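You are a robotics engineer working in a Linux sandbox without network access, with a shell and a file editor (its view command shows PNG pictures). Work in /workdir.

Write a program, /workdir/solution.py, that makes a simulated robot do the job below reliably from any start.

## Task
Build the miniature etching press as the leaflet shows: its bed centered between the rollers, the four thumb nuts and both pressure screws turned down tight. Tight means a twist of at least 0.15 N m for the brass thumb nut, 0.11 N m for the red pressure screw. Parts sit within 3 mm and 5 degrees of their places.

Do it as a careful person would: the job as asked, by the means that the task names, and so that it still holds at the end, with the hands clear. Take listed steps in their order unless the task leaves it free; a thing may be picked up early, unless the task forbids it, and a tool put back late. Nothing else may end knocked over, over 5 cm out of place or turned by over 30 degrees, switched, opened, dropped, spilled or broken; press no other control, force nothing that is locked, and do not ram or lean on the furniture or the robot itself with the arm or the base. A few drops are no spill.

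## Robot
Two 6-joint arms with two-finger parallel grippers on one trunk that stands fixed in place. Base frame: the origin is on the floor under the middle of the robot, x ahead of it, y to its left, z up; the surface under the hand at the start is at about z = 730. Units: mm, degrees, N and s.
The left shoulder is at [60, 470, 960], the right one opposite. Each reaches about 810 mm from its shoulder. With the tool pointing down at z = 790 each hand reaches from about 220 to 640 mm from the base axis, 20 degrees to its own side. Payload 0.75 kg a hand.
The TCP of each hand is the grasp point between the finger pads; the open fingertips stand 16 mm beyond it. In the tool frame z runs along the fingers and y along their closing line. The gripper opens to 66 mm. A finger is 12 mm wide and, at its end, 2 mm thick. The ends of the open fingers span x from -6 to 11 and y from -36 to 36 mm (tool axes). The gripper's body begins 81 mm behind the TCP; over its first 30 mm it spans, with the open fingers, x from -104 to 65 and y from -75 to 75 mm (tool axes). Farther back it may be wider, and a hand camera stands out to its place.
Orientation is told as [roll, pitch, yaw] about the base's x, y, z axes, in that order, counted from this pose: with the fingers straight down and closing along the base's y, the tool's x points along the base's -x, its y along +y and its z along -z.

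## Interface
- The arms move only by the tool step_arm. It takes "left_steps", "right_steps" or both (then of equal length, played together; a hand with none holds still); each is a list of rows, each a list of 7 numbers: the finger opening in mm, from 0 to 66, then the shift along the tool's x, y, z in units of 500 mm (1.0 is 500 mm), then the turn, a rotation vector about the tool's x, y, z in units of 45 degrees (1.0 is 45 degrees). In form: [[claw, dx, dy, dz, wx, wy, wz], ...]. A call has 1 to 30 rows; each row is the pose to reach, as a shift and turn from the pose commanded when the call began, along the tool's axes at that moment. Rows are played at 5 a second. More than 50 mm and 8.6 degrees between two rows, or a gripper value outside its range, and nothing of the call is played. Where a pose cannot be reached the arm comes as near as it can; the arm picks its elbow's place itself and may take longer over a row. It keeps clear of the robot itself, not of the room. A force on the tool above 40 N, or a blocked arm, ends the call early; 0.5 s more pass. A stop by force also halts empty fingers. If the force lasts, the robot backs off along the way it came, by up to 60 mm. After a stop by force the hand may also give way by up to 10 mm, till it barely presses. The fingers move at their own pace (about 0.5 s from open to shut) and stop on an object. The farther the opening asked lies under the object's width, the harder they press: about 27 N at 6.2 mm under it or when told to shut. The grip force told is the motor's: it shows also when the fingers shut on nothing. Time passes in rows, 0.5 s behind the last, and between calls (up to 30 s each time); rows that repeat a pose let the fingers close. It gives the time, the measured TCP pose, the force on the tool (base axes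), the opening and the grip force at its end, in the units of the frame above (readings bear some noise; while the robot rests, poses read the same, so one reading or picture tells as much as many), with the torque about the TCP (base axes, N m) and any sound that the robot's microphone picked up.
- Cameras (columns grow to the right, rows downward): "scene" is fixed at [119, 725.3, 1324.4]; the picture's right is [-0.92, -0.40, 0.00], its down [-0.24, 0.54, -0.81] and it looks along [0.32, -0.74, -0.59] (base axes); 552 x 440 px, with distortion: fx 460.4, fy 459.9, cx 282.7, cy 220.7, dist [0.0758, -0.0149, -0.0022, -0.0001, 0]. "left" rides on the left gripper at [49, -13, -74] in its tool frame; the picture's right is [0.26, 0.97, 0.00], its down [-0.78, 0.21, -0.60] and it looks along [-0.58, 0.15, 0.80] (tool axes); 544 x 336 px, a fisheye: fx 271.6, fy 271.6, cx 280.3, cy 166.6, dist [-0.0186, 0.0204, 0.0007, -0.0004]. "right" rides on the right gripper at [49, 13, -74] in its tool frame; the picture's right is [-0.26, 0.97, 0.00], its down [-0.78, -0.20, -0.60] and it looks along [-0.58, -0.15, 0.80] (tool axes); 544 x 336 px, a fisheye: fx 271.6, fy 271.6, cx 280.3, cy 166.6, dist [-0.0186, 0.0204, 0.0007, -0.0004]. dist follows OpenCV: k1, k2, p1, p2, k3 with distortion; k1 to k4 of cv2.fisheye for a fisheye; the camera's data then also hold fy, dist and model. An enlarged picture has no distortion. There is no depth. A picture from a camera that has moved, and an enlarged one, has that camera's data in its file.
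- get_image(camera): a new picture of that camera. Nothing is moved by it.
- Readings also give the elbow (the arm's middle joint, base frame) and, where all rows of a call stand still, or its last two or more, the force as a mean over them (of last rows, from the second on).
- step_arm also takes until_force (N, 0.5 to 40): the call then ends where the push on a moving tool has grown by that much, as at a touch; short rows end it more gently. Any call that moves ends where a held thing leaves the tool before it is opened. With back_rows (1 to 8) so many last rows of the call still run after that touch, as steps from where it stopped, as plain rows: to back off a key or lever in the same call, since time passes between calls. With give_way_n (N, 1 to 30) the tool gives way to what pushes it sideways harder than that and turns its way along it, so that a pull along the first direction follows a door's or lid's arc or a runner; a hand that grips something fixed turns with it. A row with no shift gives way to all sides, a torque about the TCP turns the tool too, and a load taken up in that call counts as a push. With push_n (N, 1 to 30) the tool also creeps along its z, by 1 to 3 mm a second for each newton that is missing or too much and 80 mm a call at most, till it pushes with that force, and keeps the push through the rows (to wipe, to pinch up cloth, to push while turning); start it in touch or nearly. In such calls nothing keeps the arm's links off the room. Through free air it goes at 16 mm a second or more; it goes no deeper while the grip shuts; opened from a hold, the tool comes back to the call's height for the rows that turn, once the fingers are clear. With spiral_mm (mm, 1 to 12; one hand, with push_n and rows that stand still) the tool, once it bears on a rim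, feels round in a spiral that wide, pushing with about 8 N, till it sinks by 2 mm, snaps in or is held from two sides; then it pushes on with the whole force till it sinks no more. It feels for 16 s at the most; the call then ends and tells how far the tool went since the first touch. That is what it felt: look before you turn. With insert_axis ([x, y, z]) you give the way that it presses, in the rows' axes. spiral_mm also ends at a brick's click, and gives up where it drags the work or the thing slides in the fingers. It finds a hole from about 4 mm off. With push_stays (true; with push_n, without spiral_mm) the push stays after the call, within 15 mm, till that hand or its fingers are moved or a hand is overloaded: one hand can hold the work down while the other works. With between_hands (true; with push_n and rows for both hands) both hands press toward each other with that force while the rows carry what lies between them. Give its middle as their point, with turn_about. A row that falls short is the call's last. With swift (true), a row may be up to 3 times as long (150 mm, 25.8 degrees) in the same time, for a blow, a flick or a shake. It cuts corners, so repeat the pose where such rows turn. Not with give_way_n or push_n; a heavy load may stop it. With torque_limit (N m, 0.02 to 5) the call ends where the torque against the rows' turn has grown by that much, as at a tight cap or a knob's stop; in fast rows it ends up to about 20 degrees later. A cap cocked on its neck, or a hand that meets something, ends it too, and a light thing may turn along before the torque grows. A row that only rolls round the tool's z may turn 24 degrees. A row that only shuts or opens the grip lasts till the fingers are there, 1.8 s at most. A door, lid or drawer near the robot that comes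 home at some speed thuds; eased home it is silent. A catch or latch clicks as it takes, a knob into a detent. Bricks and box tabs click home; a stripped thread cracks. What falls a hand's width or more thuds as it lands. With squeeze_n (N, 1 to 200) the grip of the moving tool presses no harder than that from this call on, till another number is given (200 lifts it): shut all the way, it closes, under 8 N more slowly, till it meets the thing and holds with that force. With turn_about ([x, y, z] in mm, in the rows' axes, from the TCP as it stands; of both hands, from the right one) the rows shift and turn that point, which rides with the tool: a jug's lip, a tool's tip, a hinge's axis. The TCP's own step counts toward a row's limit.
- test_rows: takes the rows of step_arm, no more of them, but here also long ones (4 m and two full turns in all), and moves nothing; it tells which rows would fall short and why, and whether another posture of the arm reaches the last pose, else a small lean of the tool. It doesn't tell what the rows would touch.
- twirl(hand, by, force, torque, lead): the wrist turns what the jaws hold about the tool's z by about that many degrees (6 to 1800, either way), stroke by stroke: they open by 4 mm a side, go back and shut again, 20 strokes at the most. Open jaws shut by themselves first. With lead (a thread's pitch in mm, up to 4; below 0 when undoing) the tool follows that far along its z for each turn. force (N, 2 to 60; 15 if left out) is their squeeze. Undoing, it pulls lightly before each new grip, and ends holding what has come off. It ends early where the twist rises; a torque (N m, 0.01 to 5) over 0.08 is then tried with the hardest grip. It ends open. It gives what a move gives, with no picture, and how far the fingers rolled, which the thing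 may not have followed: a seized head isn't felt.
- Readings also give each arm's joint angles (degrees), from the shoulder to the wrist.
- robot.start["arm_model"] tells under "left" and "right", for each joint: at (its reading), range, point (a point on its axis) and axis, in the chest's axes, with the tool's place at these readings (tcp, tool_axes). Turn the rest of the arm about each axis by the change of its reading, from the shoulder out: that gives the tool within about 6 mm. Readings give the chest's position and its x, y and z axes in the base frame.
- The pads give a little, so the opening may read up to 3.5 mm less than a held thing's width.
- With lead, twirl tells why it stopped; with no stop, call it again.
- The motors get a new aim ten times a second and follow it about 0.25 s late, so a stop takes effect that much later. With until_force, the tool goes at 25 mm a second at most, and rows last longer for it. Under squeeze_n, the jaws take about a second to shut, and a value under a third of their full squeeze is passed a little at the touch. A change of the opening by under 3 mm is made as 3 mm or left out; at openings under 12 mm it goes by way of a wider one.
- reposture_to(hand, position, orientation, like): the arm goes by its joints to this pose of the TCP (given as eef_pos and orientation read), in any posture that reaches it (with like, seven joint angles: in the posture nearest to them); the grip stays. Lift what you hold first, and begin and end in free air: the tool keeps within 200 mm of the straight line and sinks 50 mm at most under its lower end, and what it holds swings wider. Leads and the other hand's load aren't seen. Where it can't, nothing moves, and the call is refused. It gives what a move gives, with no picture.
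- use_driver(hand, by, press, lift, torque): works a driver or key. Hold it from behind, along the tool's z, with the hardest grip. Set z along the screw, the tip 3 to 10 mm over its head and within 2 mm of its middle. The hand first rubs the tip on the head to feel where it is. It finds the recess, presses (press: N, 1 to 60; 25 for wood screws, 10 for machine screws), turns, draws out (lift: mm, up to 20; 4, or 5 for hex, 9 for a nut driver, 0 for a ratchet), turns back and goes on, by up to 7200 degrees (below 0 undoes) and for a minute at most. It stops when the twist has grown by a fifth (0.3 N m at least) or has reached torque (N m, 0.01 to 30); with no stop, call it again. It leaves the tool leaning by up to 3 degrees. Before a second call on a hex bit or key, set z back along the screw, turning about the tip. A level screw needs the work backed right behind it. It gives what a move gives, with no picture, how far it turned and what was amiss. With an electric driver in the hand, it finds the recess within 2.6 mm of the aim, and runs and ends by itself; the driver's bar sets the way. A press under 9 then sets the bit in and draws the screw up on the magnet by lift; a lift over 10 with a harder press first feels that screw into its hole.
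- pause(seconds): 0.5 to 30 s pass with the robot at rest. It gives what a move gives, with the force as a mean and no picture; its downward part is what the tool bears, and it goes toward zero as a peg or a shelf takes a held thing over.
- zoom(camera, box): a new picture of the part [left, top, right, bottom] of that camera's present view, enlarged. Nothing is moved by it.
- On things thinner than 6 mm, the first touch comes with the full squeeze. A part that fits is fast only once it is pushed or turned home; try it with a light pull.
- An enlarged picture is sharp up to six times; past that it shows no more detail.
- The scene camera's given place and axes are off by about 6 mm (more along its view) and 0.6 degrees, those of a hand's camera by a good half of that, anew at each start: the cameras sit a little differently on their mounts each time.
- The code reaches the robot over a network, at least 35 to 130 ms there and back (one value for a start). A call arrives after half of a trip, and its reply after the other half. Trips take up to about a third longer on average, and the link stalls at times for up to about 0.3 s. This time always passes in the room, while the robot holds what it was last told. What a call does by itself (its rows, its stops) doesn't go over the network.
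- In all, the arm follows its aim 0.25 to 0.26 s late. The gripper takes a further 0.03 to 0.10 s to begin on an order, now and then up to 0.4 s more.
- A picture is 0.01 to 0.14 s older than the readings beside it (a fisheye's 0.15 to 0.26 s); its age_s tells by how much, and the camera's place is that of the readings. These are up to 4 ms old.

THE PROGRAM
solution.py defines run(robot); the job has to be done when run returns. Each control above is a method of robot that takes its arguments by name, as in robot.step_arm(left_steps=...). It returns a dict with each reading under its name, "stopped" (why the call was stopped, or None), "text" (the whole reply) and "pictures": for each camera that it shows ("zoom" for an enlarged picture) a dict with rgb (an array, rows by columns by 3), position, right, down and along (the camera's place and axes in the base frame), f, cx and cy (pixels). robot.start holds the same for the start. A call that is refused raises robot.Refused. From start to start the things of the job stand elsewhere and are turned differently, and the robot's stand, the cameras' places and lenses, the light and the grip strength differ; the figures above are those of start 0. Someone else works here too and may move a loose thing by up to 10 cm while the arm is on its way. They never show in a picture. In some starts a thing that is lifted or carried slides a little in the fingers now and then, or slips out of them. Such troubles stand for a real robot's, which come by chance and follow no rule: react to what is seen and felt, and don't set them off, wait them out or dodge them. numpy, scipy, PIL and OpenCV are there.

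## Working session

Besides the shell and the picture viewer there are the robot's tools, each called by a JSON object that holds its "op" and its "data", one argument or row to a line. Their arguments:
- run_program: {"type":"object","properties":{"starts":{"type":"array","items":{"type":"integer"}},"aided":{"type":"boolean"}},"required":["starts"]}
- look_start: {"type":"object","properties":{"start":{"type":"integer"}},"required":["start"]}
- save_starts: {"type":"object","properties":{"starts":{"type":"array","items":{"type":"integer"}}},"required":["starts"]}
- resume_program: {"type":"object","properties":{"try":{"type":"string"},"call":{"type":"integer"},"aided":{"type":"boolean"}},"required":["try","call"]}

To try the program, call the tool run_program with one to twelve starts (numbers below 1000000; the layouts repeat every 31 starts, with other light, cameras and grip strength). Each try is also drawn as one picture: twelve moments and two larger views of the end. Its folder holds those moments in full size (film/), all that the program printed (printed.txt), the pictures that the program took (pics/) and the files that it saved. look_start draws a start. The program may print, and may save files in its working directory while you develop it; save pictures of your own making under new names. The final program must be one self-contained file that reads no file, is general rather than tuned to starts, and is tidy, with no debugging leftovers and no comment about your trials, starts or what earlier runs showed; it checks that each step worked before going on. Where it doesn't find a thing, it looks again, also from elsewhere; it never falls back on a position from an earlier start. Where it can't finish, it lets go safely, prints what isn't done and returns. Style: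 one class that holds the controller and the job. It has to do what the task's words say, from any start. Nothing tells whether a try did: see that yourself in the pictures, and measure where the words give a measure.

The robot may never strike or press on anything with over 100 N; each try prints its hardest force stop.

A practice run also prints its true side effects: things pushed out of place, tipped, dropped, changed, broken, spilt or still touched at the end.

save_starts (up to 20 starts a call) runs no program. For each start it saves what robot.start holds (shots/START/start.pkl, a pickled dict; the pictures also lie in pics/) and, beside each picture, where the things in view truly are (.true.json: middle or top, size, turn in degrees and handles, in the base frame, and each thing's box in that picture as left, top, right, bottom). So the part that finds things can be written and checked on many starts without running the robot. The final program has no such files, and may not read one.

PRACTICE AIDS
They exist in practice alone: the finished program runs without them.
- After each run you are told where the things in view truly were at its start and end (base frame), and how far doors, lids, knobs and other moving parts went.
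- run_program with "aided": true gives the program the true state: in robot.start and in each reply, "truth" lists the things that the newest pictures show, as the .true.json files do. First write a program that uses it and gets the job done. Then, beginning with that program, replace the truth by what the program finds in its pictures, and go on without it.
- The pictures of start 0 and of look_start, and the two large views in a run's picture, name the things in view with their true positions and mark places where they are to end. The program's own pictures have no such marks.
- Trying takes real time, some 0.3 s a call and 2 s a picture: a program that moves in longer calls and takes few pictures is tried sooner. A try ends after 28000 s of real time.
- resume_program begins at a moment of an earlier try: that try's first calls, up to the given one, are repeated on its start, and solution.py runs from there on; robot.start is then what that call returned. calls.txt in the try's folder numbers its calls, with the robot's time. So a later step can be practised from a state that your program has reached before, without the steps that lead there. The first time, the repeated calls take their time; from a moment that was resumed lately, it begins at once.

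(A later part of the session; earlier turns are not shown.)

```bash
cd /workdir && cat src/g_job.py; cat src/b_shape.py
```

```text
    # ------------------------------------------------------------ turning nuts and screws down

    def roll(self, arm, degrees, pace=23., sinking=0., **options):
        """Sets the opening, then rolls the tool about its own axis; tells whether a rising twist ended that."""
        turns = np.linspace(0, degrees, int(abs(degrees) / pace) + 2)
        rows = [[float(arm.opening), 0, 0, sinking / 500, 0, 0, turn / 45] for turn in turns]
        reply = self.call('step_arm', **{arm.name + '_steps': rows}, **options)
        try:
            self.follow(arm, arm.command @ shift(z=sinking) @ rot('z', degrees), reply)
        except RuntimeError:
            if not re.search('torque grew|left the tool', reply['stopped'] or ''):
                raise
        return 'torque grew' in (reply['stopped'] or '')

    def roll_left(self, arm):
        """How far the wrist can still turn a thread down."""
        return STROKE / 2 + arm.side * self.read_joints(arm)[5]

    def reach_head(self, thing):
        plan = self.plan_in_place(thing, thing.kind.grasps)
        self.close_in(plan)
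        return plan.arm

    def tip_offset(self, arm, thing):
        """How far the fingertips are from where they should grip a head."""
        return apply(inv(thing.pose) @ self.tool(arm), [0, 0, 16]) - apply(thing.kind.grasps[0].tool, [0, 0, 16])

    def wind_back(self, arm, thing, seat, lift=0.):
        """Opens the fingers, rolls back for the next stroke and sees that they still stand round the head."""
        arm.opening = thing.kind.grasps[0].width + 13
        if norm(self.tip_offset(arm, thing)[:2]) < 7:
            self.roll(arm, self.roll_left(arm) - STROKE, sinking=-lift)
            if self.see_seated(arm, thing, 3.):
                off = self.tip_offset(arm, thing)
                if norm(off[:2]) < 4 and (seat.pose - thing.seat)[2, 3] - 4 < off[2] < 4 and angle(-self.tool(arm)[:3, 2], UP) < 4:
                    if off[2] > 1:
                        self.sink(arm, off[2], 0)
                    return arm
        self.rise(arm, 40)
        return self.reach_head(thing)

    def twist_by(self, arm, degrees):
        """Rolls on a little and gives the torque against that, the wrist's own friction included."""
        self.roll(arm, degrees, 4)
        return self.reading[arm.name + '_moment'][2]

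    def tighten(self, arm, kind, opening):
        """Turns a head on till the fingers slip on it, and tells whether that twist was enough.

        No torque stop is used here, since the hand swings back after one and would loosen the thread.
        """
        idle, twists = np.mean([self.twist_by(arm, 6) for _ in range(3)]), []
        arm.opening = opening
        for _ in range(15):
            against = self.twist_by(arm, 6) - idle
            if twists or against > .08:
                twists.append(against)
            if len(twists) == 3:
                break
        self.set_opening(arm, kind.grasps[0].width + 13)
        return len(twists) == 3 and np.mean(sorted(twists)[1:]) > 1.15 * kind.tight

    def turn_down(self, arm, thing, seat):
        """Turns a nut or screw down with a light grip till it bears, then tightens it."""
        light, bears = thing.kind.grasps[0].width - thing.kind.pinch, False
        openings = iter([light - .2] * 2 * (thing.kind is SCREW))
        for _ in range(20):
            height, push = (thing.seat - seat.pose)[2, 3], 0.
            if bears and height < 4:
                if self.tighten(arm, thing.kind, next(openings, 0)):
                    return arm
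                bears = False
            elif self.roll_left(arm) > 40:
                arm.opening, push = light, 1.2 * (height > 5)
                bears = self.roll(arm, self.roll_left(arm), sinking=push, torque_limit=.08)
            arm = self.wind_back(arm, thing, seat, 0 if bears else push)
        raise RuntimeError("the %s doesn't come tight" % thing.kind.name)

    def screw_on(self, seat):
        """Sets a nut or screw on its thread, with the camera facing the frame, and turns it down tight."""
        thing = self.sitter(seat)
        if thing:
            arm = self.reach_head(thing)
        else:
            arm, place = self.fetch(seat), self.frame.pose @ seat.pose
            outward = (place - self.frame.pose)[:3, 3] * [1, 1, 0]
            arm.goal = min((place @ turn @ inv(arm.grip) for turn in SPINS),
                           key=lambda tool: self.strain(arm, tool) + angle(tool[:3, 0], outward) / 45) @ arm.grip
            self.insert(arm, self.frame, seat)
            thing, arm.held = arm.held, None
            thing.host, thing.seat = self.frame, shift(z=seat.drop) @ seat.pose
            self.settle()
            if norm((self.tool(arm) - thing.pose)[:2, 3]) > 3 or angle(-self.tool(arm)[:3, 2], UP) > 3:
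                arm = self.wind_back(arm, thing, seat)
        arm = self.turn_down(arm, thing, seat)
        self.rise(arm, 40)
        self.confirm(arm, thing, seat)

    # ------------------------------------------------------------ the job

    def recover(self, arm):
        """Gets a hand up and clear after something went wrong; it keeps only a part that it still holds."""
        if arm.held and not self.holds(arm):
            arm.held.pose = self.tool(arm) @ arm.grip
            self.forget(arm.held)
            arm.held = None
        if not arm.held and arm.opening < self.width(arm) + 3:
            self.set_opening(arm, min(self.width(arm) + 8, 66))
        if self.lowest(arm, self.tool(arm)) < CLEAR:
            self.rise(arm, CLEAR - self.lowest(arm, self.tool(arm)))

    def persist(self, step, *arguments, tries=9):
        """Does a step, anew from a safe state whenever it goes wrong, and now and then with a fresh look at the table."""
        for attempt in range(tries):
            try:
                for arm in self.arms if attempt else ():
                    self.recover(arm)
                if attempt % 3 == 2 and self.things:
                    self.view_frame(self.right if self.left.held else self.left)
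                if attempt in (4, 7) and self.things and not any(arm.held for arm in self.arms):
                    self.things = [thing for thing in self.things if thing is self.frame or thing.host is self.frame]
                    self.survey()
                return step(*arguments)
            except (RuntimeError, ValueError, self.robot.Refused) as error:
                trouble = self.failed(error)
        raise RuntimeError(trouble)

    def failed(self, error):
        return error

    def place_frame(self):
        """Brings the frame to where both hands reach it with the fingers straight down."""
        self.bring_frame(0, self.nearest_x())
        self.bring_frame(1, self.station(self.frame.pose)[1])

    def withdraw(self, arm):
        """Sets down what a hand still holds and takes it well away."""
        if arm.held:
            self.put_aside(arm)
        self.park(arm)

    def build(self):
        """Does the steps in the leaflet's order, and tells what is left undone."""
        steps = [('find the frame', self.calibrate), ('find the parts', self.survey), ('bring the frame into reach', self.place_frame)]
        for seat in LAID:
            steps.append(('put in the ' + seat.kind.name, self.lay, seat))
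            if seat is FIRST_UPPER:
                steps.append(('check the plain roller', self.recheck, ROLLER_SEAT))
        steps.append(('check the bed', self.recheck, BED_SEAT))
        steps += [('turn down a ' + seat.kind.name, self.screw_on, seat) for seat in SCREWED]
        try:
            while steps:
                self.persist(*steps[0][1:])
                steps.pop(0)
        except RuntimeError as error:
            print('Stopped: %s. Not done: %s.' % (error, '; '.join(step[0] for step in steps)))
        for arm in self.arms:
            try:
                self.recover(arm)
                self.persist(self.withdraw, arm, tries=3)
            except RuntimeError as error:
                print('The %s hand is not clear: %s.' % (arm.name, error))


def run(robot):
    PressBuilder(robot).build()

# ---------------------------------------------------------------- shapes made of convex pieces

def piece(corners=None, lines=(), rings=(), rods=()):
    hulls = [] if corners is None else [np.asarray(corners, float)]
    return Record(hulls=hulls, solids=[np.unique(ConvexHull(h).equations.round(5), axis=0) for h in hulls],
                  lines=list(lines), rings=list(rings), rods=list(rods))


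def join(*pieces):
    shape = Record(**{key: sum((getattr(p, key) for p in pieces), []) for key in ('hulls', 'solids', 'lines', 'rings', 'rods')})
    shape.corners, shape.samples = np.concatenate(shape.hulls), {}
    shape.radius = np.linalg.norm(shape.corners, axis=1).max()
    return shape


def loft(a, b):
    """The solid between two outlines with matching corners."""
    a, b = np.array(a, float), np.array(b, float)
    return piece(np.r_[a, b], [line for i in range(len(a)) for line in ((a[i], a[i - 1]), (b[i], b[i - 1]), (a[i], b[i]))])


def prism(outline, y0, y1):
    return loft(*([(x, y, z) for x, z in outline] for y in (y0, y1)))


def block(x0, x1, y0, y1, z0, z1):
    return prism([(x0, z0), (x1, z0), (x1, z1), (x0, z1)], y0, y1)


def circle(centre, axis, radius):
    u = unit(np.cross(axis, [1, .1, .2])) * radius
    return np.array(centre, float), u, np.cross(unit(axis), u)


def ring(centre, radius):
    return piece(rings=[circle(centre, UP, radius)])


def rod(a, b, radius, rims=(0, 1)):
    a, b = np.array(a, float), np.array(b, float)
    _, u, v = circle(a, b - a, radius)
    t = np.arange(16)[:, None] * np.pi / 8
    rim = np.cos(t) * u + np.sin(t) * v
    return piece(np.r_[a + rim, b + rim], rings=[((a, b)[i], u, v) for i in rims], rods=[(a, b, radius)])


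def spaced(a, b, step):
    n = int(norm(b - a) / step + .5)
    return a + (b - a) * ((np.arange(n) + .75) / (n + .5))[:, None]


def edges(shape, step, eye=None):
    """Points on a shape's edges, and on the outlines of its rods as seen from eye, with their directions."""
    if step not in shape.samples:
        points = [spaced(a, b, step) for a, b in shape.lines]
        ways = [np.tile(unit(b - a), (len(p), 1)) for p, (a, b) in zip(points, shape.lines)]
        for centre, u, v in shape.rings:
            n = max(10, int(2 * np.pi * norm(u) / step))
            t = np.arange(n)[:, None] * 2 * np.pi / n
            points.append(centre + np.cos(t) * u + np.sin(t) * v)
            ways.append(unit(np.cos(t) * v - np.sin(t) * u))
        shape.samples[step] = np.concatenate(points), np.concatenate(ways)
    points, ways = ([part] for part in shape.samples[step])
    for a, b, radius in shape.rods if eye is not None else ():
        axis, spine = unit(b - a), spaced(a, b, step)
        out = eye - a - axis * ((eye - a) @ axis)
        c = min(radius / (norm(out) + 1e-9), 1.)
        for s in (-1, 1):
            points.append(spine + radius * (c * unit(out) + s * np.sqrt(1 - c * c) * np.cross(axis, unit(out))))
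            ways.append(np.tile(axis, (len(spine), 1)))
    return np.concatenate(points), np.concatenate(ways)


def hides(shape, points, eye, grow):
    """Which of the points the shape, grown by so much, hides from eye (all in its own axes)."""
    hidden = np.zeros(len(points), bool)
    for planes in shape.solids:
        near = points @ planes[:, :3].T + planes[:, 3] - grow
        slope = planes[:, :3] @ eye + planes[:, 3] - grow - near
        cut = -near / np.where(np.abs(slope) < 1e-9, 1e-9, slope)
        hidden |= np.where(slope < 0, cut, 0).max(1) < np.where(slope >= 0, cut, 1).min(1)
    return hidden


def gap(a, pose_a, b, pose_b, enough=25.):
    """About how much room there is between two shapes; below zero they overlap."""
    room = enough
    for first, second, into in ((a, b, inv(pose_b) @ pose_a), (b, a, inv(pose_a) @ pose_b)):
        points = apply(into, np.r_[first.corners, edges(first, 4.)[0]])
        points = points[((points > second.corners.min(0) - room) & (points < second.corners.max(0) + room)).all(1)]
        for planes in second.solids if len(points) else ():
            room = min(room, (points @ planes[:, :3].T + planes[:, 3]).max(1).min())
    return room


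CRADLE = 25.


def frame_shape():
    pieces = [block(-85, 85, -60, 60, 0, 9.5)]
    for y in (-1, 1):
        pieces.append(block(-10.6, 10.6, y * 36.2, y * 48, 9.5, 17.9))
        for x in (-1, 1):
            pieces += [prism([(x * 10.6, 9.5), (x * 48, 9.5), (x * 40, 82.2), (x * 10.6, 82.2)], y * 36.2, y * 48),
                       rod((x * 30, y * 42, 82.2), (x * 30, y * 42, 103), 2.9, rims=(0,)), ring((x * 30, y * 42, 104), 2.2),
                       block(x * 62.9, x * 73.6, y * 29.5, y * 35.7, 9.5, 47.2)]
    return join(*pieces, *(block(x * 62.2, x * 74, -29.5, 29.5, 9.5, 43.2) for x in (-1, 1)))


def bearing_shape(half, floor, throat, mouth, flare, up):
    """A flanged U whose mouth points along up * z; floor and flare are heights from its back."""
    back, top = -up * half, up * half
    pieces = []
    for y0, y1, x in ((-9.5, -6.5, 13.9), (6.5, 9.5, 13.9), (-6.5, 6.5, 10.)):
        pieces.append(block(-x, x, y0, y1, back, back + up * floor))
        pieces += [prism([(s * throat, back + up * floor), (s * x, back + up * floor), (s * x, top), (s * mouth, top),
                          (s * throat, back + up * flare)], y0, y1) for s in (-1, 1)]
    return join(*pieces)


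def bridge_shape():
    return join(block(-42, 42, -8, 8, -5, 4.9), rod((0, 0, 4.9), (0, 0, 8.1), 6.8), ring((0, 0, 8.1), 2.75),
                ring((0, 0, 8.1), 4.05), *(ring((x, 0, z), 3.43) for x in (-30, 30) for z in (-5, 4.9)))


def nut_shape():
    return join(rod((0, 0, -7), (0, 0, -2), 5.25, rims=(0,)), rod((0, 0, -2), (0, 0, 6.2), 10.),
                ring((0, 0, 7), 9.2), ring((0, 0, 7), 4.12), ring((0, 0, 6.2), 3.3))


def screw_shape():
    return join(rod((0, 0, -22), (0, 0, -6), 3., rims=(0,)), rod((0, 0, -6), (0, 0, 12), 6., rims=(0,)),
                rod((0, 0, 12), (0, 0, 21.1), 13.), ring((0, 0, 22), 12.13))


def roller_shape(wheel, x=0., z=0.):
    rods = [(-31, 31, 13., (0, 1)), (31, 53.7, 4.95, (1,)), (-31, -62 if wheel else -53.7, 4.95, (1,))] + [(-62, -73.8, 21.2, (0, 1))] * wheel
    return join(*(rod((x, start, z), (x, end, z), radius, rims) for start, end, radius, rims in rods))


def finger_point(x, up, side, opening, outer):
    return np.array([x, side * (opening / 2 + (min(1.6 + .44 * up, 16 + .12 * up) if outer else .05 + .095 * up)), 16 - up])


def finger_outline(up, back, front, side, opening):
    return [finger_point(x, up, side, opening, outer) for x, outer in ((back, 0), (front, 0), (front, 1), (back, 1))]


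def tip_shape(opening):
    """The tapering ends of both fingers, in the tool's axes."""
    pieces = []
    for side in (-1, 1):
        a, b = (finger_outline(up, -1.5 - .344 * up, 8.4 + .2 * up, side, opening) for up in (0, 42))
        window = [(finger_point(2.35, 18, side, opening, 0), finger_point(x, 42, side, opening, 0)) for x in (7.25, -6.05)]
        pieces.append(piece(a + b, [*zip(a, b), *window, (a[0], a[1]), (a[1], a[2])]))
    return join(*pieces)


@lru_cache(None)
def finger_shape(opening):
    levels = (42, -16, 17), (49, -18, 19), (56, -20, 26.5), (66, -23, 28.5), (80, -24, 17), (97, -22, 20)
    return join(tip_shape(opening), *(loft(finger_outline(*low, side, opening), finger_outline(*high, side, opening))
                                      for side in (-1, 1) for low, high in zip(levels, levels[1:])))


@lru_cache(None)
def hand_shape(opening):
    """Fingers, their rail, the wrist, the camera and the housing opposite it."""
    return join(finger_shape(opening), block(-22, 22, -75, 75, -108, -81), block(-28, 28, -32, 32, -200, -108),
                block(40, 65, -23, 23, -94, -68), block(-104, -28, -28, 28, -155, -105))


@lru_cache(None)
def rest_shape(*cradles):
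    """The rollers' rest, with a roller in each of the cradles that are given by their x."""
    return join(block(-62, 62, -58, 58, 0, 6), *(block(-55, 55, y - 3, y + 3, 6, 20) for y in (-43, 43)),
                *(block(x - 3.9, x + 3.9, y - 3, y + 3, 20, 26.6) for x in (-43.6, -24.4, 24.4, 43.6) for y in (-43, 43)),
                *(roller_shape(x < 0, x, CRADLE) for x in cradles))


def screw_block_shape():
    return join(block(-50, 50, -18, 18, 0, 22), *(ring((x, 0, 22), 3.6) for x in (-26, 26)))


def grasps(point, width, turn=0, tilts=(0,), cost=0., lead=3.4, deep=0., skews=(0,)):
    """Tool poses in a thing's axes with the fingertips at a point, closing along its y axis turned by `turn`.

    Fingers that come askew turn the thing square as they shut.
    """
    tools = [shift(*point) @ rot('z', turn) @ rot('y', tilt) @ DOWN @ rot('z', flip) @ shift(-lead, 0, deep - 16)
             for tilt in tilts for flip in (0, 180)]
    return [Record(tool=rot('z', skew) @ tool, grip=inv(tool), width=width, cost=cost + abs(skew) / 3) for tool in tools for skew in skews]


def lying(height, axis='x', degrees=0.):
    return shift(z=height) @ rot(axis, degrees)


ALL_ROUND, HALF_TURN = range(0, 360, 10), [np.eye(4), rot('z', 180)]
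SPINS, ROLLS = [rot('z', a) for a in range(0, 360, 15)], [rot('y', a) for a in ALL_ROUND]
ROLLER_TILTS, SKEWS = (0, -10, 10, -20, 20), (0, -10, 10, -20, 20)

# The sorts of things. area: of its patch of colour in mm^2; middle: of that patch; alike: turns that leave it the same;
# rests: the ways it can lie, the usual one first; grasps: for putting it in place; handles: only for moving it about;
# pinch: how far under its width the fingers shut to spin it; tight: the twist that it needs in N m.
FRAME = Record(name='frame', shape=frame_shape(), colour='blue', tint=.6, merit=.6, count=1, area=(9000, 60000), middle=(0, 0, 30),
               alike=HALF_TURN, rests=[lying(0)], grasps=[], handles=[])
LOWER = Record(name='lower bearing', shape=bearing_shape(8.9, 6.6, 5.4, 7.6, 13.8, 1), colour='brass', tint=.5, merit=.6, count=2,
               area=(150, 1500), middle=(0, 0, 0), alike=HALF_TURN,
               rests=[lying(9), lying(9.5, 'x', 90), lying(14, 'y', 90), lying(9, 'x', 180)],
               grasps=grasps((0, 0, -5.5), 19, 0, (0, -10, 10)),
               handles=grasps((0, 0, -5), 19, 0, ALL_ROUND, skews=SKEWS) + grasps((0, 7, 0), 27.8, 90, ALL_ROUND, 1, skews=SKEWS))
UPPER = Record(name='upper bearing', shape=bearing_shape(10.9, 9.4, 5.55, 8.65, 16, -1), colour='grey', tint=.3, merit=.6, count=2,
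               area=(200, 1700), middle=(0, 0, 0), alike=HALF_TURN,
               rests=[lying(11), lying(9.5, 'x', 90), lying(14, 'y', 90), lying(11, 'x', 180)],
               grasps=grasps((0, 0, 5), 19, 0, (0, -10, 10)),
               handles=grasps((0, 0, 5), 19, 0, ALL_ROUND, skews=SKEWS) + grasps((0, 7, 0), 27.8, 90, ALL_ROUND, 1, skews=SKEWS))
BRIDGE = Record(name='bridge', shape=bridge_shape(), colour='blue', tint=.6, merit=.6, count=2, area=(350, 2800), middle=(0, 0, 0),
                alike=HALF_TURN, rests=[lying(5), lying(8, 'x', 90), lying(8, 'x', 180)],
                grasps=grasps((0, 0, -1.5), 16, 0, (0, -10, 10)),
                handles=grasps((0, 0, 0), 16, 0, ALL_ROUND, skews=SKEWS) + grasps((20, 0, 0), 16, 0, ALL_ROUND, .5))
NUT = Record(name='thumb nut', shape=nut_shape(), colour='brass', tint=.6, merit=.45, count=4, area=(40, 800), middle=(0, 0, 0), alike=SPINS,
             rests=[lying(7), lying(9.7, 'x', 90), lying(7, 'x', 180)],
             grasps=grasps((0, 0, -1), 19.6, lead=1)[:1], handles=grasps((0, 0, 2), 19.4, 0, ALL_ROUND, deep=3), pinch=5.5, tight=.15)
SCREW = Record(name='pressure screw', shape=screw_shape(), colour='red', tint=.5, merit=.45, count=2, area=(150, 1200), middle=(0, 0, 17),
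               alike=SPINS, rests=[lying(28), lying(7.5, 'x', 73), lying(22, 'x', 180)],
               grasps=grasps((0, 0, 13), 25.6, lead=1)[:1], handles=grasps((0, 0, 16.5), 25.4, 0, ALL_ROUND, deep=4.5), pinch=4.3, tight=.11)
WHEEL = Record(name='handwheel roller', shape=roller_shape(True), colour='red', tint=0., merit=.55, count=1, area=(300, 2200),
               middle=(0, -68, 0), alike=ROLLS, rests=[lying(15.6, 'x', -4.9)],
               grasps=grasps((0, -4, -4), 26, 90, ROLLER_TILTS), handles=[], cradle=-34)
ROLLER = Record(name='plain roller', shape=roller_shape(False), colour='grey', tint=0., merit=.6, count=1, area=(500, 3500),
                middle=(0, 0, 0), alike=ROLLS + [rot('z', 180) @ roll for roll in ROLLS], rests=[lying(13)],
                grasps=grasps((0, 0, -4), 26, 90, ROLLER_TILTS), handles=[], cradle=34)
BED = Record(name='bed', shape=join(block(-95, 95, -29, 29, -4, 4)), colour='orange', tint=.6, merit=.55, count=1, area=(5000, 16000),
             middle=(0, 0, 0), alike=HALF_TURN, rests=[lying(4)],
             grasps=grasps((55, 0, -1), 58, 0, (0, 10, 20)) + grasps((85, 0, -1), 58, 0, (0, -10, 10, 20), 3),
             handles=[grasp for x in (0, 30, 55, 85) for grasp in grasps((x, 0, -1), 58, 0, range(-40, 41, 10), x * x / 2000)])
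REST = Record(name='roller rest', shape=rest_shape(), colour='wood', tint=.4, merit=.5, count=1, area=(2500, 20000), middle=(0, 0, 0),
              alike=HALF_TURN, rests=HALF_TURN, grasps=[], handles=[])
BLOCK = Record(name='screw block', shape=screw_block_shape(), colour='wood', tint=.5, merit=.55, count=1, area=(900, 7000),
               middle=(0, 0, 15), alike=HALF_TURN, rests=[lying(0)], grasps=[], handles=[])
KINDS = FRAME, BED, BRIDGE, LOWER, UPPER, NUT, SCREW, WHEEL, ROLLER, BLOCK, REST


def seats(kind, places, height, entry, drop=0., slack=(2.4, 2.4, 2.4)):
    """Places in the frame's axes. A part first meets the frame at the height `entry`, is lowered till `drop` above its
    place, and counts as seated when seen within `slack` of it."""
    return [Record(kind=kind, pose=shift(x, y, height), entry=entry - height, drop=drop, slack=slack) for x, y in places]


MIDDLE, SIDES, STUDS = [(0, 0)], [(0, -42), (0, 42)], [(30, 42), (-30, 42), (30, -42), (-30, -42)]
LAID = (seats(LOWER, SIDES, 26.9, 91.2) + seats(WHEEL, MIDDLE, 29.6, 49) + seats(BED, MIDDLE, 47.2, 51.3, slack=(1.8, 2.4, 2.4))
        + seats(ROLLER, MIDDLE, 64.2, 66, 1, (3, 1.5, 7)) + seats(UPPER, SIDES, 67.6, 93.2, 12) + seats(BRIDGE, SIDES, 87.2, 109))
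BED_SEAT, ROLLER_SEAT, FIRST_UPPER = LAID[3:6]
ROLLER_TOP = TABLE + 77.2
SCREWED = seats(NUT, STUDS, 99.1, 111, 7, (3, 3, 3.2)) + seats(SCREW, SIDES, 101, 117.2, 6.5, (3, 3, 3.2))
HOLES = seats(SCREW, [(-26, 0), (26, 0)], 28, 44, 1)
PRESSES = grasps((0, 0, 10.9), 0, 0, (0, -10, 10)) + grasps((0, 0, 10.9), 0, 90, (0, -10, 10))
PLATFORM = join(block(-100, 185, -700, 700, 600, 843))


def a_thing(kind, pose, host=None):
    """A thing on the table, or one that rides on a host and has its pose given in the host's axes."""
    return Record(kind=kind, shape=kind.shape, pose=host.pose @ pose if host else pose, host=host, seat=pose if host else None, done=False)


def home_side(kind):
    """The side whose arm usually handles that kind."""
    return 1 if kind in (LOWER, UPPER, BRIDGE, BED) else -1


def nearest_alike(kind, pose, other):
    """Of the poses that put a thing just where `pose` does, the one turned most like `other`."""
    if kind.alike is SPINS:
        return aligned(placed(other, pose[:3, 3]), UP, pose[:3, 2])
    if kind in (WHEEL, ROLLER):
        way = pose[:3, 1] * (np.sign(pose[:3, 1] @ other[:3, 1]) if kind is ROLLER else 1)
        return aligned(placed(other, pose[:3, 3]), [0, 1, 0], way)
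    return max((pose @ turn for turn in kind.alike), key=lambda p: np.trace(p[:3, :3].T @ other[:3, :3]))


def difference(kind, pose, other):
    """How far apart two poses of a thing are, in mm and degrees."""
    way = untwist(inv(nearest_alike(kind, pose, other)) @ other)
    return norm(way[:3]), norm(way[3:])



def is_home(pose, seat):
    """Whether a part with this pose in the frame's axes is in its place; the plain roller has to be so at both ends."""
    off = np.abs((pose - seat.pose)[:3, 3])
    if seat.kind is ROLLER:
        off[0] += 42 * abs(pose[0, 1])
    return np.linalg.norm(off / seat.slack, 4) < 1 and difference(seat.kind, pose, seat.pose)[1] < 3.5
```

```bash
cd /workdir && cat dev/nt.sh; cat dev/harness.py 2>/dev/null | head -150; ls dev; ls runs | tail -20
```

```text
#!/bin/sh
# notes of run $1 between calls $2 and $3 (brief unless $4)
awk -v a=$2 -v b=$3 '{n=($1+0>0)?$1+0:n} n>=a&&n<=b' runs/$1/notes.txt | if [ -z "$4" ]; then grep -v "absorb\|roll -"; else cat; fi | sed 's/np.float64//g; s/  */ /g' | cut -c1-${W:-190}


# ================================================================ DEV
import pickle, time
np.set_printoptions(precision=2, suppress=True, linewidth=220)
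class Dev(PressBuilder):
    def __init__(s, robot, path=None):
        if path: s.robot = robot; s.reading = robot.start; s.restore('/workdir/runs/%s.pkl' % path)
        else: super().__init__(robot); s.log = []; s.n = 0
        s.rec('start', {}, robot.start)
    def rec(s, name, kw, r):
        d = {k: v for k, v in r.items() if k != 'pictures'}
        d['pics'] = {c: {**{k: v for k, v in p.items() if k != 'rgb'}, 'png': cv2.imencode('.png', np.ascontiguousarray(p['rgb'][:, :, ::-1]))[1]} for c, p in (r.get('pictures') or {}).items()}
        s.log.append((s.n, name, kw, d, dict(belief=s.belief.copy(), arms={a.name: dict(eye=a.eye, command=a.command, droop=a.droop.copy(), grip=a.grip) for a in s.arms})))
    def call(s, control, **kw):
        t = time.time(); r = super().call(control, **kw); s.n += 1; s.rec(control, kw, r); s.log[-1][3]['real'] = time.time() - t
        if r.get('truth') is not None:
            tr = r['truth']; s.truth = {'all': sum(tr.values(), []) if isinstance(tr, dict) else tr}
        if r.get('stopped') and 'torque_limit' not in kw: print(s.n, 'STOP', control, r['stopped']); s.note(s.n, 'STOP', r['stopped'])
        for l in r['text'].split('\n'):
            if re.search('sound|heard|thud|crack|click', l): s.note(s.n, 'SOUND', l)
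        return r
    def save(s): pickle.dump(s.log, open('log.pkl', 'wb'))
    def show(s, a, tag=''):
        L = s.reading; h = a.name
        print(s.n, tag, 't', L['t'], 'tool', s.tool(a)[:3, 3], 'dq', s.read_joints(a) - inverse(a.side, a.command), 'F', L[h + '_ft_force'], 'w', L[h + '_gripper_width'], L[h + '_gripper_force'])
    def draw(s, view, items, text=''):
        im = (255 * (view.rgb / 255.) ** .75).astype(np.uint8)
        for k, (shape, pose, bl) in enumerate(items):
            p, _, _ = visible(view, shape, pose, bl, 4)
            if len(p):
                for u in project(view, apply(pose, p)): cv2.circle(im, (int(u[0] * 16), int(u[1] * 16)), 12, [(255, 0, 0), (255, 255, 0), (255, 0, 255)][k % 3], -1, cv2.LINE_AA, 4)
        cv2.putText(im, text, (4, 20), 0, .65, (0, 0, 0), 4); cv2.putText(im, text, (4, 20), 0, .65, (255, 255, 0), 1)
        cv2.imwrite('v%04d.jpg' % s.n, im[:, :, ::-1])
    def trace(s, arm, view, found, thing, patch, results):
        if thing.kind is REST: s.note(s.n, 'rest options', [('%.2f %.2f' % (r[0], r[1].score), [k.cradle for k in r[3]]) for r in results if r[2].kind is REST])
        t = '%s s%.2f n%d b%.2f i%.2f t%.2f w%.2f' % (thing.kind.name[:9], found.score, len(found.points), found.bare, found.inside, found.tint, found.whole)
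        s.note(s.n, 'id', t, thing.pose[:3, 3]); s.draw(view, [(thing.shape, found.pose, s.blockers(arm, thing))], t)
    def absorb(s, arm, found, thing):
        old = s.camera(arm) @ found.pose
        c = super().absorb(arm, found, thing)
        s.note(s.n, 'absorb' if c < 14 else 'JUMP', arm.name, thing.kind.name, 'score %.2f chi %.1f' % (found.score, c), 'inn', untwist(inv(thing.pose) @ old), s.belief[arm.slots], s.belief[12:] if thing is s.frame else '')
        s.log[-1][4].setdefault('fits', []).append((arm.name, thing.kind.name, found.pose, found.information, found.score, s.read_joints(arm)))
        return c
    def note(s, *a):
        with open('notes.txt', 'a') as f: print(*a, file=f)
    def trace_held(s, arm, view, found):
        t = 'held %s s%.2f n%d' % (arm.held.kind.name[:9], found.score, len(found.points))
        s.note(s.n, t, 'change', untwist(inv(arm.grip) @ arm.eye @ found.pose), 'pos', (arm.eye @ found.pose)[:3, 3], 'w', s.width(arm))
        s.draw(view, [(arm.held.kind.shape, found.pose, s.blockers(arm, arm.held))], t)
    def recognise(s, arm, view, thing, poses, doubt, tilt=2.):
        f = super().recognise(arm, view, thing, poses, doubt, tilt)
        if f.score and (thing.host or any(thing is t for t in s.things)):
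            t = '%s s%.2f n%d t%.2f b%.2f' % (thing.kind.name, f.score, len(f.points), f.tint, f.bare)
            if (f.good or s.knows(thing)) and (getattr(s, 'drawn', (0, 0))[0] != s.n or f.score > s.drawn[1]): s.drawn = s.n, f.score; s.draw(view, [(thing.shape, f.pose, s.blockers(arm, thing))], t)
            if thing.host is not s.frame: s.note(s.n, 'see' if f.good else 'NOT SEEN', t, untwist(inv(poses[0]) @ s.camera(arm) @ f.pose))
        return f
    def hop(s, arm, pose, *a, **k):
        super().hop(arm, pose, *a, **k)
        s.note(s.n, 'hop err', (s.tool(arm) - pose)[:3, 3], untwist(inv(pose) @ s.tool(arm))[3:], 'droop', arm.droop)
    def sink(s, arm, depth, *a):
        p = s.tool(arm); r = super().sink(arm, depth, *a)
        s.note(s.n, 'sink %.1f short %.1f' % (depth, r), 'moved', (s.tool(arm) - p)[:3, 3], 'F', s.reading[arm.name + '_ft_force']); return r
    def take(s, plan):
        s.note(s.n, '-- take', plan.arm.name, plan.thing.kind.name, plan.thing.pose[:3, 3], 'cost %.1f' % plan.cost, 'tilt %.0f' % angle(-(plan.thing.pose @ plan.tool)[:3, 2], UP), 't', s.reading['t']); super().take(plan)
    def put_aside(s, arm):
        s.note(s.n, '-- aside', arm.held.kind.name); super().put_aside(arm); s.note(s.n, 'put at', arm.goal[:3, 3])
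    def move_frame(s, way):
        s.note(s.n, '-- move frame', way); super().move_frame(way); s.note(s.n, 'frame at', s.belief[12:])
    def insert(s, arm, host, seat):
        s.note(s.n, '-- insert', arm.name, seat.kind.name, seat.pose[:3, 3], 't', s.reading['t']); super().insert(arm, host, seat); s.note(s.n, 'inserted', s.miss(arm, host, seat))
    def failed(s, error):
        import traceback
        s.note(s.n, '!!!! FAILED', repr(error), 't', s.reading['t'], [f.name for f in traceback.extract_tb(error.__traceback__)][1:]); print(s.n, 'once more:', error); return error
    def persist(s, step, *a, **k):
        r = super().persist(step, *a, **k); s.mark(step.__name__ + ' ' + (a[0].kind.name if a and hasattr(a[0], 'kind') else '')); return r
    def roll(s, arm, deg, *a, **k):
        r = super().roll(arm, deg, *a, **k); R = s.reading; h = arm.name
        s.note(s.n, 'roll %.0f op %.0f' % (deg, arm.opening), a, k.get('torque_limit', ''), 't %.0f' % R['t'], 'tip', apply(inv(s.frame.pose) @ s.tool(arm), [0, 0, 16]), 'left %.0f' % s.roll_left(arm), 'F', R[h + '_ft_force'], 'Mz', R[h + '_moment'][2], 'w', R[h + '_gripper_width'], R[h + '_gripper_force'], R['stopped'] or '')
        return r
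    def rise(s, arm, h):
        p = s.tool(arm); super().rise(arm, h); out = unit([*wrist(arm.side, p)[:2], 0]); d = (s.tool(arm) - p)[:3, 3]
        s.note(s.n, 'rise %.0f' % h, np.array([d @ out, d @ np.cross(UP, out), d[2]]))
    def see_seated(s, arm, thing, doubt, *a):
        r = super().see_seated(arm, thing, doubt, *a)
        if thing.host is s.frame: s.note(s.n, 'see_seated', r, 's%.2f' % (s.drawn[1] if getattr(s, 'drawn', (0,))[0] == s.n else 0), thing.kind.name, thing.seat[:3, 3], 'tilt %.1f' % angle(thing.seat[:3, 2], UP))
        return r
    def verdict(s, arm, thing, seat, turns):
        r = super().verdict(arm, thing, seat, turns)
        s.note(s.n, 'seated', r, seat.kind.name, (thing.seat - seat.pose)[:3, 3], '%.1f' % difference(seat.kind, thing.seat, seat.pose)[1], 'TRUE', s.truth_of(thing)); return r
    def truth_of(s, thing):
        T = getattr(s, 'truth', {}); fr = [t for t in T.get('all', []) if 'frame' in t['name']]
        if not fr: return ''
        F = shift(*fr[0]['centre'][:2], TABLE) @ rot('z', fr[0]['yaw'] + 90); word = thing.kind.name.split()[0] if thing.kind.name.split()[0] not in ('thumb', 'pressure') else thing.kind.name.split()[1]
        c = [apply(inv(F), t['centre']) for t in T['all'] if word in t['name'] and 'block' not in t['name']]
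        return min(c, key=lambda p: norm(p - thing.seat[:3, 3])).round(1) if c else ''
    def slide(s, thing, seat):
        s.note(s.n, '-- slide', thing.kind.name, (thing.seat - seat.pose)[:3, 3]); return super().slide(thing, seat)
    def press_home(s, thing):
        s.note(s.n, '-- press', thing.kind.name, thing.seat[:3, 3]); return super().press_home(thing)
    def let_go(s, arm):
        k = arm.held.kind.name; p = s.tool(arm); n = s.n; super().let_go(arm); h = arm.name + '_eef_pos'; P = [np.array(e[3][h]) for e in s.log[-5:] if h in e[3]]
        s.note(s.n, 'let go', k, *np.diff(P, axis=0))
    def tighten(s, arm, kind, opening):
        s.tw = []; r = super().tighten(arm, kind, opening)
        s.note(s.n, 'tighten', r, kind.name, opening, 'idle', np.array(s.tw[:3]), np.array(s.tw[3:]) - np.mean(s.tw[:3])); return r
    def twist_by(s, arm, degrees):
        r = super().twist_by(arm, degrees); s.tw.append(r); return r
    def mark(s, name):
        state = {k: v for k, v in s.__dict__.items() if k not in ('robot', 'log', 'reading')}
        class Pk(pickle.Pickler):
            def persistent_id(self, o): return IDS.get(id(o))
        with open('state_%d.pkl' % s.n, 'wb') as f: Pk(f).dump(state)
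        s.note(s.n, '==== MARK', name, 't', s.reading['t'])
    def restore(s, path):
        class Un(pickle.Unpickler):
            def persistent_load(self, k): return NAMED[k]
        s.__dict__.update(Un(open(path, 'rb')).load()); s.log = []
NAMED = {k.name: k for k in KINDS}; NAMED.update({'seat%d' % i: t for i, t in enumerate(LAID + SCREWED + HOLES)}); IDS = {id(v): k for k, v in NAMED.items()}
base.py
c1.py
calls.py
chk.py
dims.py
dims2.py
e1.py
e2.py
e3.py
e4.py
ed.py
f1.py
f2.py
full.py
geo.py
harness.py
hops.py
hops2.py
k1.py
k2.py
k3.py
lib.py
m0.py
masks.py
nt.sh
offall.sh
offplan.py
pp.py
r1.py
r2.py
refit.py
replay.py
rises.py
state.py
t1.py
t2.py
topmap.py
util.py
vis.py
x1.py
x10.py
x11.py
x12.py
x13.py
x14.py
x15.py
x16.py
x17.py
x2.py
x3.py
x4.py
x5.py
x6.py
x7.py
x8.py
x9.py
039_start0
039_start1
039_start17
039_start3
039_start4
039_start9
040_start0
041_start0
042_start31
042_start33
042_start34
042_start35
042_start37
042_start38
042_start39
042_start40
042_start41
042_start42
042_start43
042_start44
```

```bash
cd /workdir && grep -n -E "MARK|FAILED|SOUND|STOP|JUMP" runs/042_start40/notes.txt | tail -40 | cut -c1-220
```

```text
16:37 ==== MARK calibrate  t 37.2
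57:88 ==== MARK survey  t 85.6
146:222 ==== MARK place_frame  t 274.1
177:262 ==== MARK lay lower bearing t 325.6
226:320 ==== MARK lay lower bearing t 409.0
258:357 ==== MARK lay handwheel roller t 462.0
322:439 !!!! FAILED RuntimeError('no bed can be taken') t 565.7 ['lay', 'fetch']
407:534 ==== MARK lay bed t 692.9
453:583 ==== MARK lay plain roller t 767.2
490:621 ==== MARK lay upper bearing t 817.8
495:628 ==== MARK recheck plain roller t 825.7
559:696 ==== MARK lay upper bearing t 919.6
597:732 ==== MARK lay bridge t 966.6
625:761 ==== MARK lay bridge t 1002.4
630:768 ==== MARK recheck bed t 1009.4
718:854 ==== MARK screw_on thumb nut t 1161.6
782:916 ==== MARK screw_on thumb nut t 1282.3
846:975 ==== MARK screw_on thumb nut t 1401.0
921:1046 ==== MARK screw_on thumb nut t 1531.9
982:1106 ==== MARK screw_on pressure screw t 1646.7
983:1106 !!!! FAILED RuntimeError('the pressure screw is out of reach') t 1646.7 ['screw_on', 'fetch', 'relay']
984:1108 !!!! FAILED RuntimeError('the pressure screw is out of reach') t 1649.8 ['screw_on', 'fetch', 'relay']
987:1115 !!!! FAILED RuntimeError('the pressure screw is out of reach') t 1658.5 ['screw_on', 'fetch', 'relay']
988:1117 !!!! FAILED RuntimeError('the pressure screw is out of reach') t 1661.9 ['screw_on', 'fetch', 'relay']
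998:1150 !!!! FAILED RuntimeError('the pressure screw is out of reach') t 1691.9 ['screw_on', 'fetch', 'relay']
1001:1157 !!!! FAILED RuntimeError('the pressure screw is out of reach') t 1700.8 ['screw_on', 'fetch', 'relay']
1002:1159 !!!! FAILED RuntimeError('the pressure screw is out of reach') t 1703.2 ['screw_on', 'fetch', 'relay']
1013:1193 !!!! FAILED RuntimeError('the pressure screw is out of reach') t 1732.8 ['screw_on', 'fetch', 'relay']
1016:1200 !!!! FAILED RuntimeError('the pressure screw is out of reach') t 1741.8 ['screw_on', 'fetch', 'relay']
1017:1203 ==== MARK withdraw  t 1746.4
1018:1206 ==== MARK withdraw  t 1749.0
```

```bash
cd /workdir && ls runs/042_start40 | grep -v "^v0\|^v1" | head -60; cat dev/refit.py; cat dev/state.py | head -40; cat dev/offall.sh; cat dev/offplan.py; cat build.sh; cat dev/full.py dev/x17.py
```

```text
calls.txt
film
film.png
log.pkl
notes.txt
pics
printed.txt
solution.py
state_1046.pkl
state_1106.pkl
state_1203.pkl
state_1206.pkl
state_222.pkl
state_262.pkl
state_320.pkl
state_357.pkl
state_37.pkl
state_534.pkl
state_583.pkl
state_621.pkl
state_628.pkl
state_696.pkl
state_732.pkl
state_761.pkl
state_768.pkl
state_854.pkl
state_88.pkl
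state_916.pkl
state_975.pkl
import sys,glob; sys.path.insert(0,'/workdir/dev')
exec(open('/workdir/dev/lib.py').read()); exec(open('/workdir/dev/harness.py').read())
from util import load,pics,mont
class Off(Dev):
    def note(s,*a): print(*a)
    def draw(s,view,items,text=''):
        im = (255 * (view.rgb / 255.) ** .75).astype(np.uint8)
        for k, (shape, pose, bl) in enumerate(items):
            p, _, _ = visible(view, shape, pose, bl, 4)
            for u in project(view, apply(pose, p)) if len(p) else (): cv2.circle(im, (int(u[0] * 16), int(u[1] * 16)), 12, [(255, 0, 0), (255, 255, 0), (255, 0, 255)][k % 3], -1, cv2.LINE_AA, 4)
        cv2.putText(im, text, (4, 20), 0, .65, (0, 0, 0), 4); cv2.putText(im, text, (4, 20), 0, .65, (255, 255, 0), 1); IMS.append(im)
IMS=[]; _L={}
def at(run,mark,n,held=None):
    """state at picture call n; held = kind held by the picture's arm"""
    d=sorted(glob.glob(f"/workdir/runs/{run}*"))[0]
    if run not in _L: _L[run]=load(run)
    L=_L[run]; s=Off.__new__(Off); s.restore(d+f'/state_{mark}.pkl' if isinstance(mark,int) else '/workdir/runs/'+mark+'.pkl')
    e=[e for e in L if e[0]==n][0]; p=pics([x for x in L if n-6<=x[0]<=n])[n]
    s.reading=p['read']; s.belief=e[4]['belief'].copy(); s.n=n; s.log=[e]; arm=s.left if p['cam']=='left' else s.right
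    arm.grip=e[4]['arms'][arm.name]['grip']
    if held:
        arm.held=min((t for t in s.things if t.kind is held and not t.done),key=lambda t:0); arm.held.host=None
    s.settle()
    return s,arm,make_view(p)
import sys,glob; sys.path.insert(0,'/workdir/dev')
exec(open('/workdir/dev/lib.py').read()); exec(open('/workdir/dev/harness.py').read())
def state(run,n):
    s=Dev.__new__(Dev); s.restore(glob.glob(f'/workdir/runs/{run}*')[0]+f'/state_{n}.pkl'); return s
#!/bin/sh
cd /workdir; (python3 dev/offplan.py 0 1 2 3 4 5 6 7 8 9 > /tmp/o1 2>&1 & python3 dev/offplan.py 10 11 12 13 14 15 16 17 18 19 > /tmp/o2 2>&1; wait); cat /tmp/o1 /tmp/o2 | sed -E 's/ [lr]:[a-z]+\([-0-9,]+\)c[0-1]\.[0-9] t[0-9]+ r5[0-8][0-9] t[0-9]+/ ./g; s/ [lr]:[a-z]+\([-0-9,]+\)c[0-1]\.[0-9] t[0-9]+ r4[0-9][0-9] t[0-9]+/ ./g; s/ [lr]:[a-z]+\([-0-9,]+\)c[0-2]\.[0-9] t[0-9]+ ASIDE\([-0-9,]+\)/ A/g'
import sys,json,pickle,time
sys.path.insert(0,'/workdir/dev')
from lib import *
np.set_printoptions(precision=0,suppress=True,linewidth=200)
NAMES={'handwheel roller':WHEEL,'miniature press bed':BED,'plain steel roller':ROLLER,'brass lower bearing':LOWER,'black upper bearing':UPPER,'press bridge':BRIDGE,'brass thumb nut':NUT,'red pressure screw':SCREW,'screw block':BLOCK}
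FR={0:(515,30),5:(465,80),3:(515,-120),4:(415,30),8:(465,80),11:(515,-20),13:(415,-20),14:(415,80),16:(515,-20)}
class R: Refused=ValueError
class Off(PressBuilder):
    def take(s,plan):
        a=plan.arm; t=plan.thing
        s.out.append('%s:%s(%d,%d)c%.1f t%d'%(a.name[0],t.kind.name.split()[0][:5],*t.pose[:2,3],plan.cost,angle(-(t.pose@plan.tool)[:3,2],UP)))
        a.held,a.span,a.grip=t,plan.width-1,plan.grip; t.host=None
    def put_aside(s,arm):
        t=arm.held
        _,g=s.easiest_goal(arm,t,arm.grip,arm.span,s.resting_places(t))
        if g is None: raise RuntimeError('no place')
        t.pose=g; arm.held=None; s.out.append('ASIDE(%d,%d,%d)'%tuple(g[:3,3]))
    def move_frame(s,way):
        arm,o,h=s.handle_for(way)
        b=s.in_the_way(s.frame.pose,way,9)
        if b: raise RuntimeError('way blocked by '+b[0].kind.name)
        s.belief[12:14]+=way; s.settle(); s.out.append('FRAME %s->%s'%(arm.name[0],s.belief[12:14]))
    def lay(s,seat):
        arm=s.fetch(seat); t=arm.held; arm.held=None
        tool=arm.goal@inv(arm.grip)
        s.out.append('r%d t%d'%(norm(wrist(arm.side,shift(z=seat.entry)@tool)),angle(-tool[:3,2],UP)))
        t.host=s.frame; t.seat=inv(s.frame.pose)@arm.goal; t.done=True; s.settle()
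    def look_for(s,k): pass
def world(k):
    r=R(); r.start=pickle.load(open(f'/workdir/shots/{k}/start.pkl','rb'))
    s=Off(r); seen={}; s.out=[]
    for c in('scene','left','right'):
        for t in json.load(open(f'/workdir/shots/{k}/pics/000_{c}.true.json'))['things']:
            seen[(t['name'],tuple(t['centre']))]=t
    T=list(seen.values())
    f=FR.get(k) or [t['centre'][:2] for t in T if 'frame' in t['name']][0]
    s.frame=a_thing(FRAME,None); s.things=[s.frame]; s.belief[12:14]=f; s.settle(); s.middle=np.array(f)
    add=lambda kind,p: s.things.append(a_thing(kind,p))
    for t in T:
        kind=NAMES.get(t['name'])
        if kind is None or kind is BLOCK: continue
        rest=lying(25) if kind in(WHEEL,ROLLER) else kind.rests[1 if kind is SCREW and t['tilt']>50 else 0]
        p=shift(*t['centre'][:2],TABLE)@rot('z',t['yaw']+90)@rest
        if kind is WHEEL: p=p@shift(y=10)
        add(kind,p)
    w,ro=s.loose(WHEEL)[0],s.loose(ROLLER)[0]
    add(REST,placed(w.pose,[*(w.pose+ro.pose)[:2,3]/2,TABLE]))
    sc=[t for t in s.loose(SCREW) if t.pose[2,2]>.9]
    if len(sc)==2: add(BLOCK,shift(*(sc[0].pose+sc[1].pose)[:2,3]/2,TABLE)@rot('z',heading((sc[0].pose-sc[1].pose)[:2,3])))
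    else: add(BLOCK,placed(sc[0].pose,[*sc[0].pose[:2,3],TABLE])@shift(y=-26)@rot('z',90))
    X,Y=np.mgrid[:MAP_SIZE[0],:MAP_SIZE[1]]*CELL+MAP_CORNER[:,None,None]
    s.bare=(X>f[0]-240)&(X<f[0]+230)&(abs(Y-f[1])<520)
    return s
if __name__=='__main__':
    for k in map(int,sys.argv[1:]) if sys.argv[1:] else range(20):
        s=world(k); t=time.time()
        try:
            s.place_frame()
            for seat in LAID+SCREWED: s.lay(seat)
        except RuntimeError as e: s.out.append('!!!! %s'%e)
        print(k,s.middle,'%.0fs'%(time.time()-t),' '.join(s.out),flush=True)
#!/bin/sh
cd /workdir; cat src/[a-z]_*.py > dev/lib.py
if [ -n "$1" ]; then cat dev/lib.py dev/harness.py dev/$1.py > solution.py; else cp dev/lib.py solution.py; fi
python3 -m py_compile solution.py
def run(robot):
    s=Dev(robot)
    try: s.build()
    finally: s.save()
def run(robot):
    s=Dev(robot,'039_start0/state_410')
    ROLLER_SEAT.slack=(7,2.2,2.4)
    try:
        s.persist(s.lay,LAID[5],tries=3)
        ROLLER_SEAT.slack=(1.,1.5,2.4)
        try: s.persist(s.recheck,ROLLER_SEAT,tries=1)
        except RuntimeError as e: s.recover(s.right); s.recover(s.left)
        s.persist(s.lay,LAID[6],tries=3)
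        for seat in LAID[7:]: s.persist(s.lay,seat,tries=3)
        BED_SEAT.pose=shift(4)@BED_SEAT.pose
        s.persist(s.recheck,BED_SEAT,tries=2)
        BED_SEAT.pose=shift(-4)@BED_SEAT.pose
        s.persist(s.recheck,BED_SEAT,tries=2)
    except RuntimeError as e: print('gave up',e)
    finally: s.save()
```

```bash
cd /workdir && W=170 dev/nt.sh 042_start40 0 222 | grep -v "hop err\|rise\|sink\| see " | head -80
```

```text
37 ==== MARK calibrate t 37.2
43 rest options [('0.00 0.15', [-34, 34]), ('0.00 0.15', [-34, 34])]
43 id roller re s0.15 n763 b0.29 i0.89 t0.60 w0.90 [503.23 173.91 730. ]
44 id bed s0.87 n273 b0.08 i1.00 t0.90 w1.00 [500.02 165.41 734. ]
45 id bridge s0.94 n341 b0.00 i0.99 t0.90 w1.00 [361.88 99.96 735. ]
46 id thumb nut s0.86 n63 b0.00 i0.96 t1.00 w0.98 [ 393.64 -286.26 737. ]
47 id upper bea s0.89 n256 b0.00 i1.00 t0.48 w1.00 [366.97 289.43 741. ]
48 id thumb nut s0.87 n45 b0.00 i0.96 t1.00 w0.42 [ 403.85 -152.39 737. ]
49 id thumb nut s0.91 n152 b0.00 i0.99 t1.00 w0.99 [328.93 -59.79 737. ]
50 id thumb nut s0.57 n31 b0.06 i0.90 t0.94 w0.20 [492.93 -56.23 737. ]
51 id thumb nut s0.26 n40 b0.00 i0.00 t0.00 w0.33 [430.07 190.57 739.7 ]
55 id bridge s0.92 n341 b0.00 i0.99 t0.90 w1.00 [557.51 308.17 735. ]
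57 id lower bea s0.82 n404 b0.00 i0.99 t1.00 w1.00 [517.46 388.32 739. ]
58 id upper bea s0.15 n54 b0.37 i0.00 t0.00 w0.98 [ 311.72 -116.19 741. ]
59 id upper bea s0.85 n254 b0.00 i1.00 t0.43 w1.00 [690.01 348.5 741. ]
63 id lower bea s0.09 n240 b0.62 i0.00 t0.00 w0.76 [538.51 142.18 739. ]
67 id pressure s0.81 n44 b0.00 i0.96 t0.61 w0.98 [ 522.87 -177.56 737.5 ]
73 id lower bea s0.80 n404 b0.00 i1.00 t1.00 w1.00 [489.99 -67.13 739. ]
74 id thumb nut s0.85 n152 b0.00 i0.96 t1.00 w0.99 [ 454.89 -138.63 737. ]
75 id thumb nut s0.86 n152 b0.00 i0.96 t1.00 w0.99 [ 406.37 -153.49 737. ]
79 rest options [('0.00 0.59', [-34, 34]), ('0.64 0.66', [-34, 34])]
79 id roller re s0.66 n775 b0.01 i0.98 t0.86 w0.99 [ 576.34 -206.85 730. ]
80 id pressure s0.74 n258 b0.00 i0.99 t0.83 w1.00 [ 500.26 -256.09 758. ]
81 id thumb nut s0.89 n139 b0.00 i0.98 t1.00 w0.99 [ 397.09 -149.24 737. ]
85 id screw blo s0.97 n128 b0.00 i0.97 t1.00 w0.80 [ 511.31 -216.27 730. ]
88 ==== MARK survey t 85.6
88 -- take left bridge [362.52 100.38 735. ] cost 0.0 tilt 0 t 85.6
102 held bridge s0.85 n255 change [-0.52 -0.07 -0.34 -0.42 -0.39 -0.29] pos [ 3.09 0.07 16.65] w 15.1
102 -- aside bridge
106 held bridge s0.86 n256 change [ 0.17 -0.05 0.14 -0.97 0.14 0. ] pos [ 3.25 0.12 16.5 ] w 15.1
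113 let go bridge [ 0.3 -0.2 -0.4] [1.2 0.2 0.3] [-0.6 -0.3 0.2] [ 2.1 1. 40.3]
114 put at [420. 440. 735.]
114 -- take right thumb nut [327.38 -58.4 737. ] cost 0.0 tilt 0 t 121.5
128 held thumb nut s0.72 n348 change [ 0.52 0.07 0.36 0.21 -1.18 -0. ] pos [ 2.22 -0.07 13.58] w 18.5
128 -- aside thumb nut
132 held thumb nut s0.73 n345 change [ 0.24 -0.07 0.39 -0.04 -0.25 -0. ] pos [ 2.45 0. 13.19] w 18.2
139 let go thumb nut [0.1 0.1 0.1] [ 0. -0.2 0. ] [ 0.1 -0.3 0. ] [ 0.8 -0.7 41. ]
140 put at [ 440. -440. 737.]
140 -- take right lower bearing [491.03 -67.82 739. ] cost 0.4 tilt 10 t 158.1
154 held lower bea s0.74 n620 change [-1.04 0.11 -0. -0.15 1.74 0.32] pos [ 1.99 -0.11 11.08] w 18.5
154 -- aside lower bearing
158 held lower bea s0.71 n627 change [ 0.4 -0.08 0.68 -0.05 0.48 -0.04] pos [ 2.29 -0.03 10.35] w 18.5
165 let go lower bearing [0.1 0.1 0.1] [-0.3 -0.1 -0.1] [1. 0.8 0.1] [ 0.9 -0.1 40.9]
166 put at [ 520. -460. 739.]
166 -- move frame [-192.67 -0. ]
202 frame at [324.94 23.35 3.24]
202 -- move frame [ -0. -40.]
222 frame at [327.57 -17.18 4.51]
222 ==== MARK place_frame t 274.1
222 -- take right lower bearing [ 518.69 -456.92 739. ] cost 0.0 tilt 0 t 274.1
```

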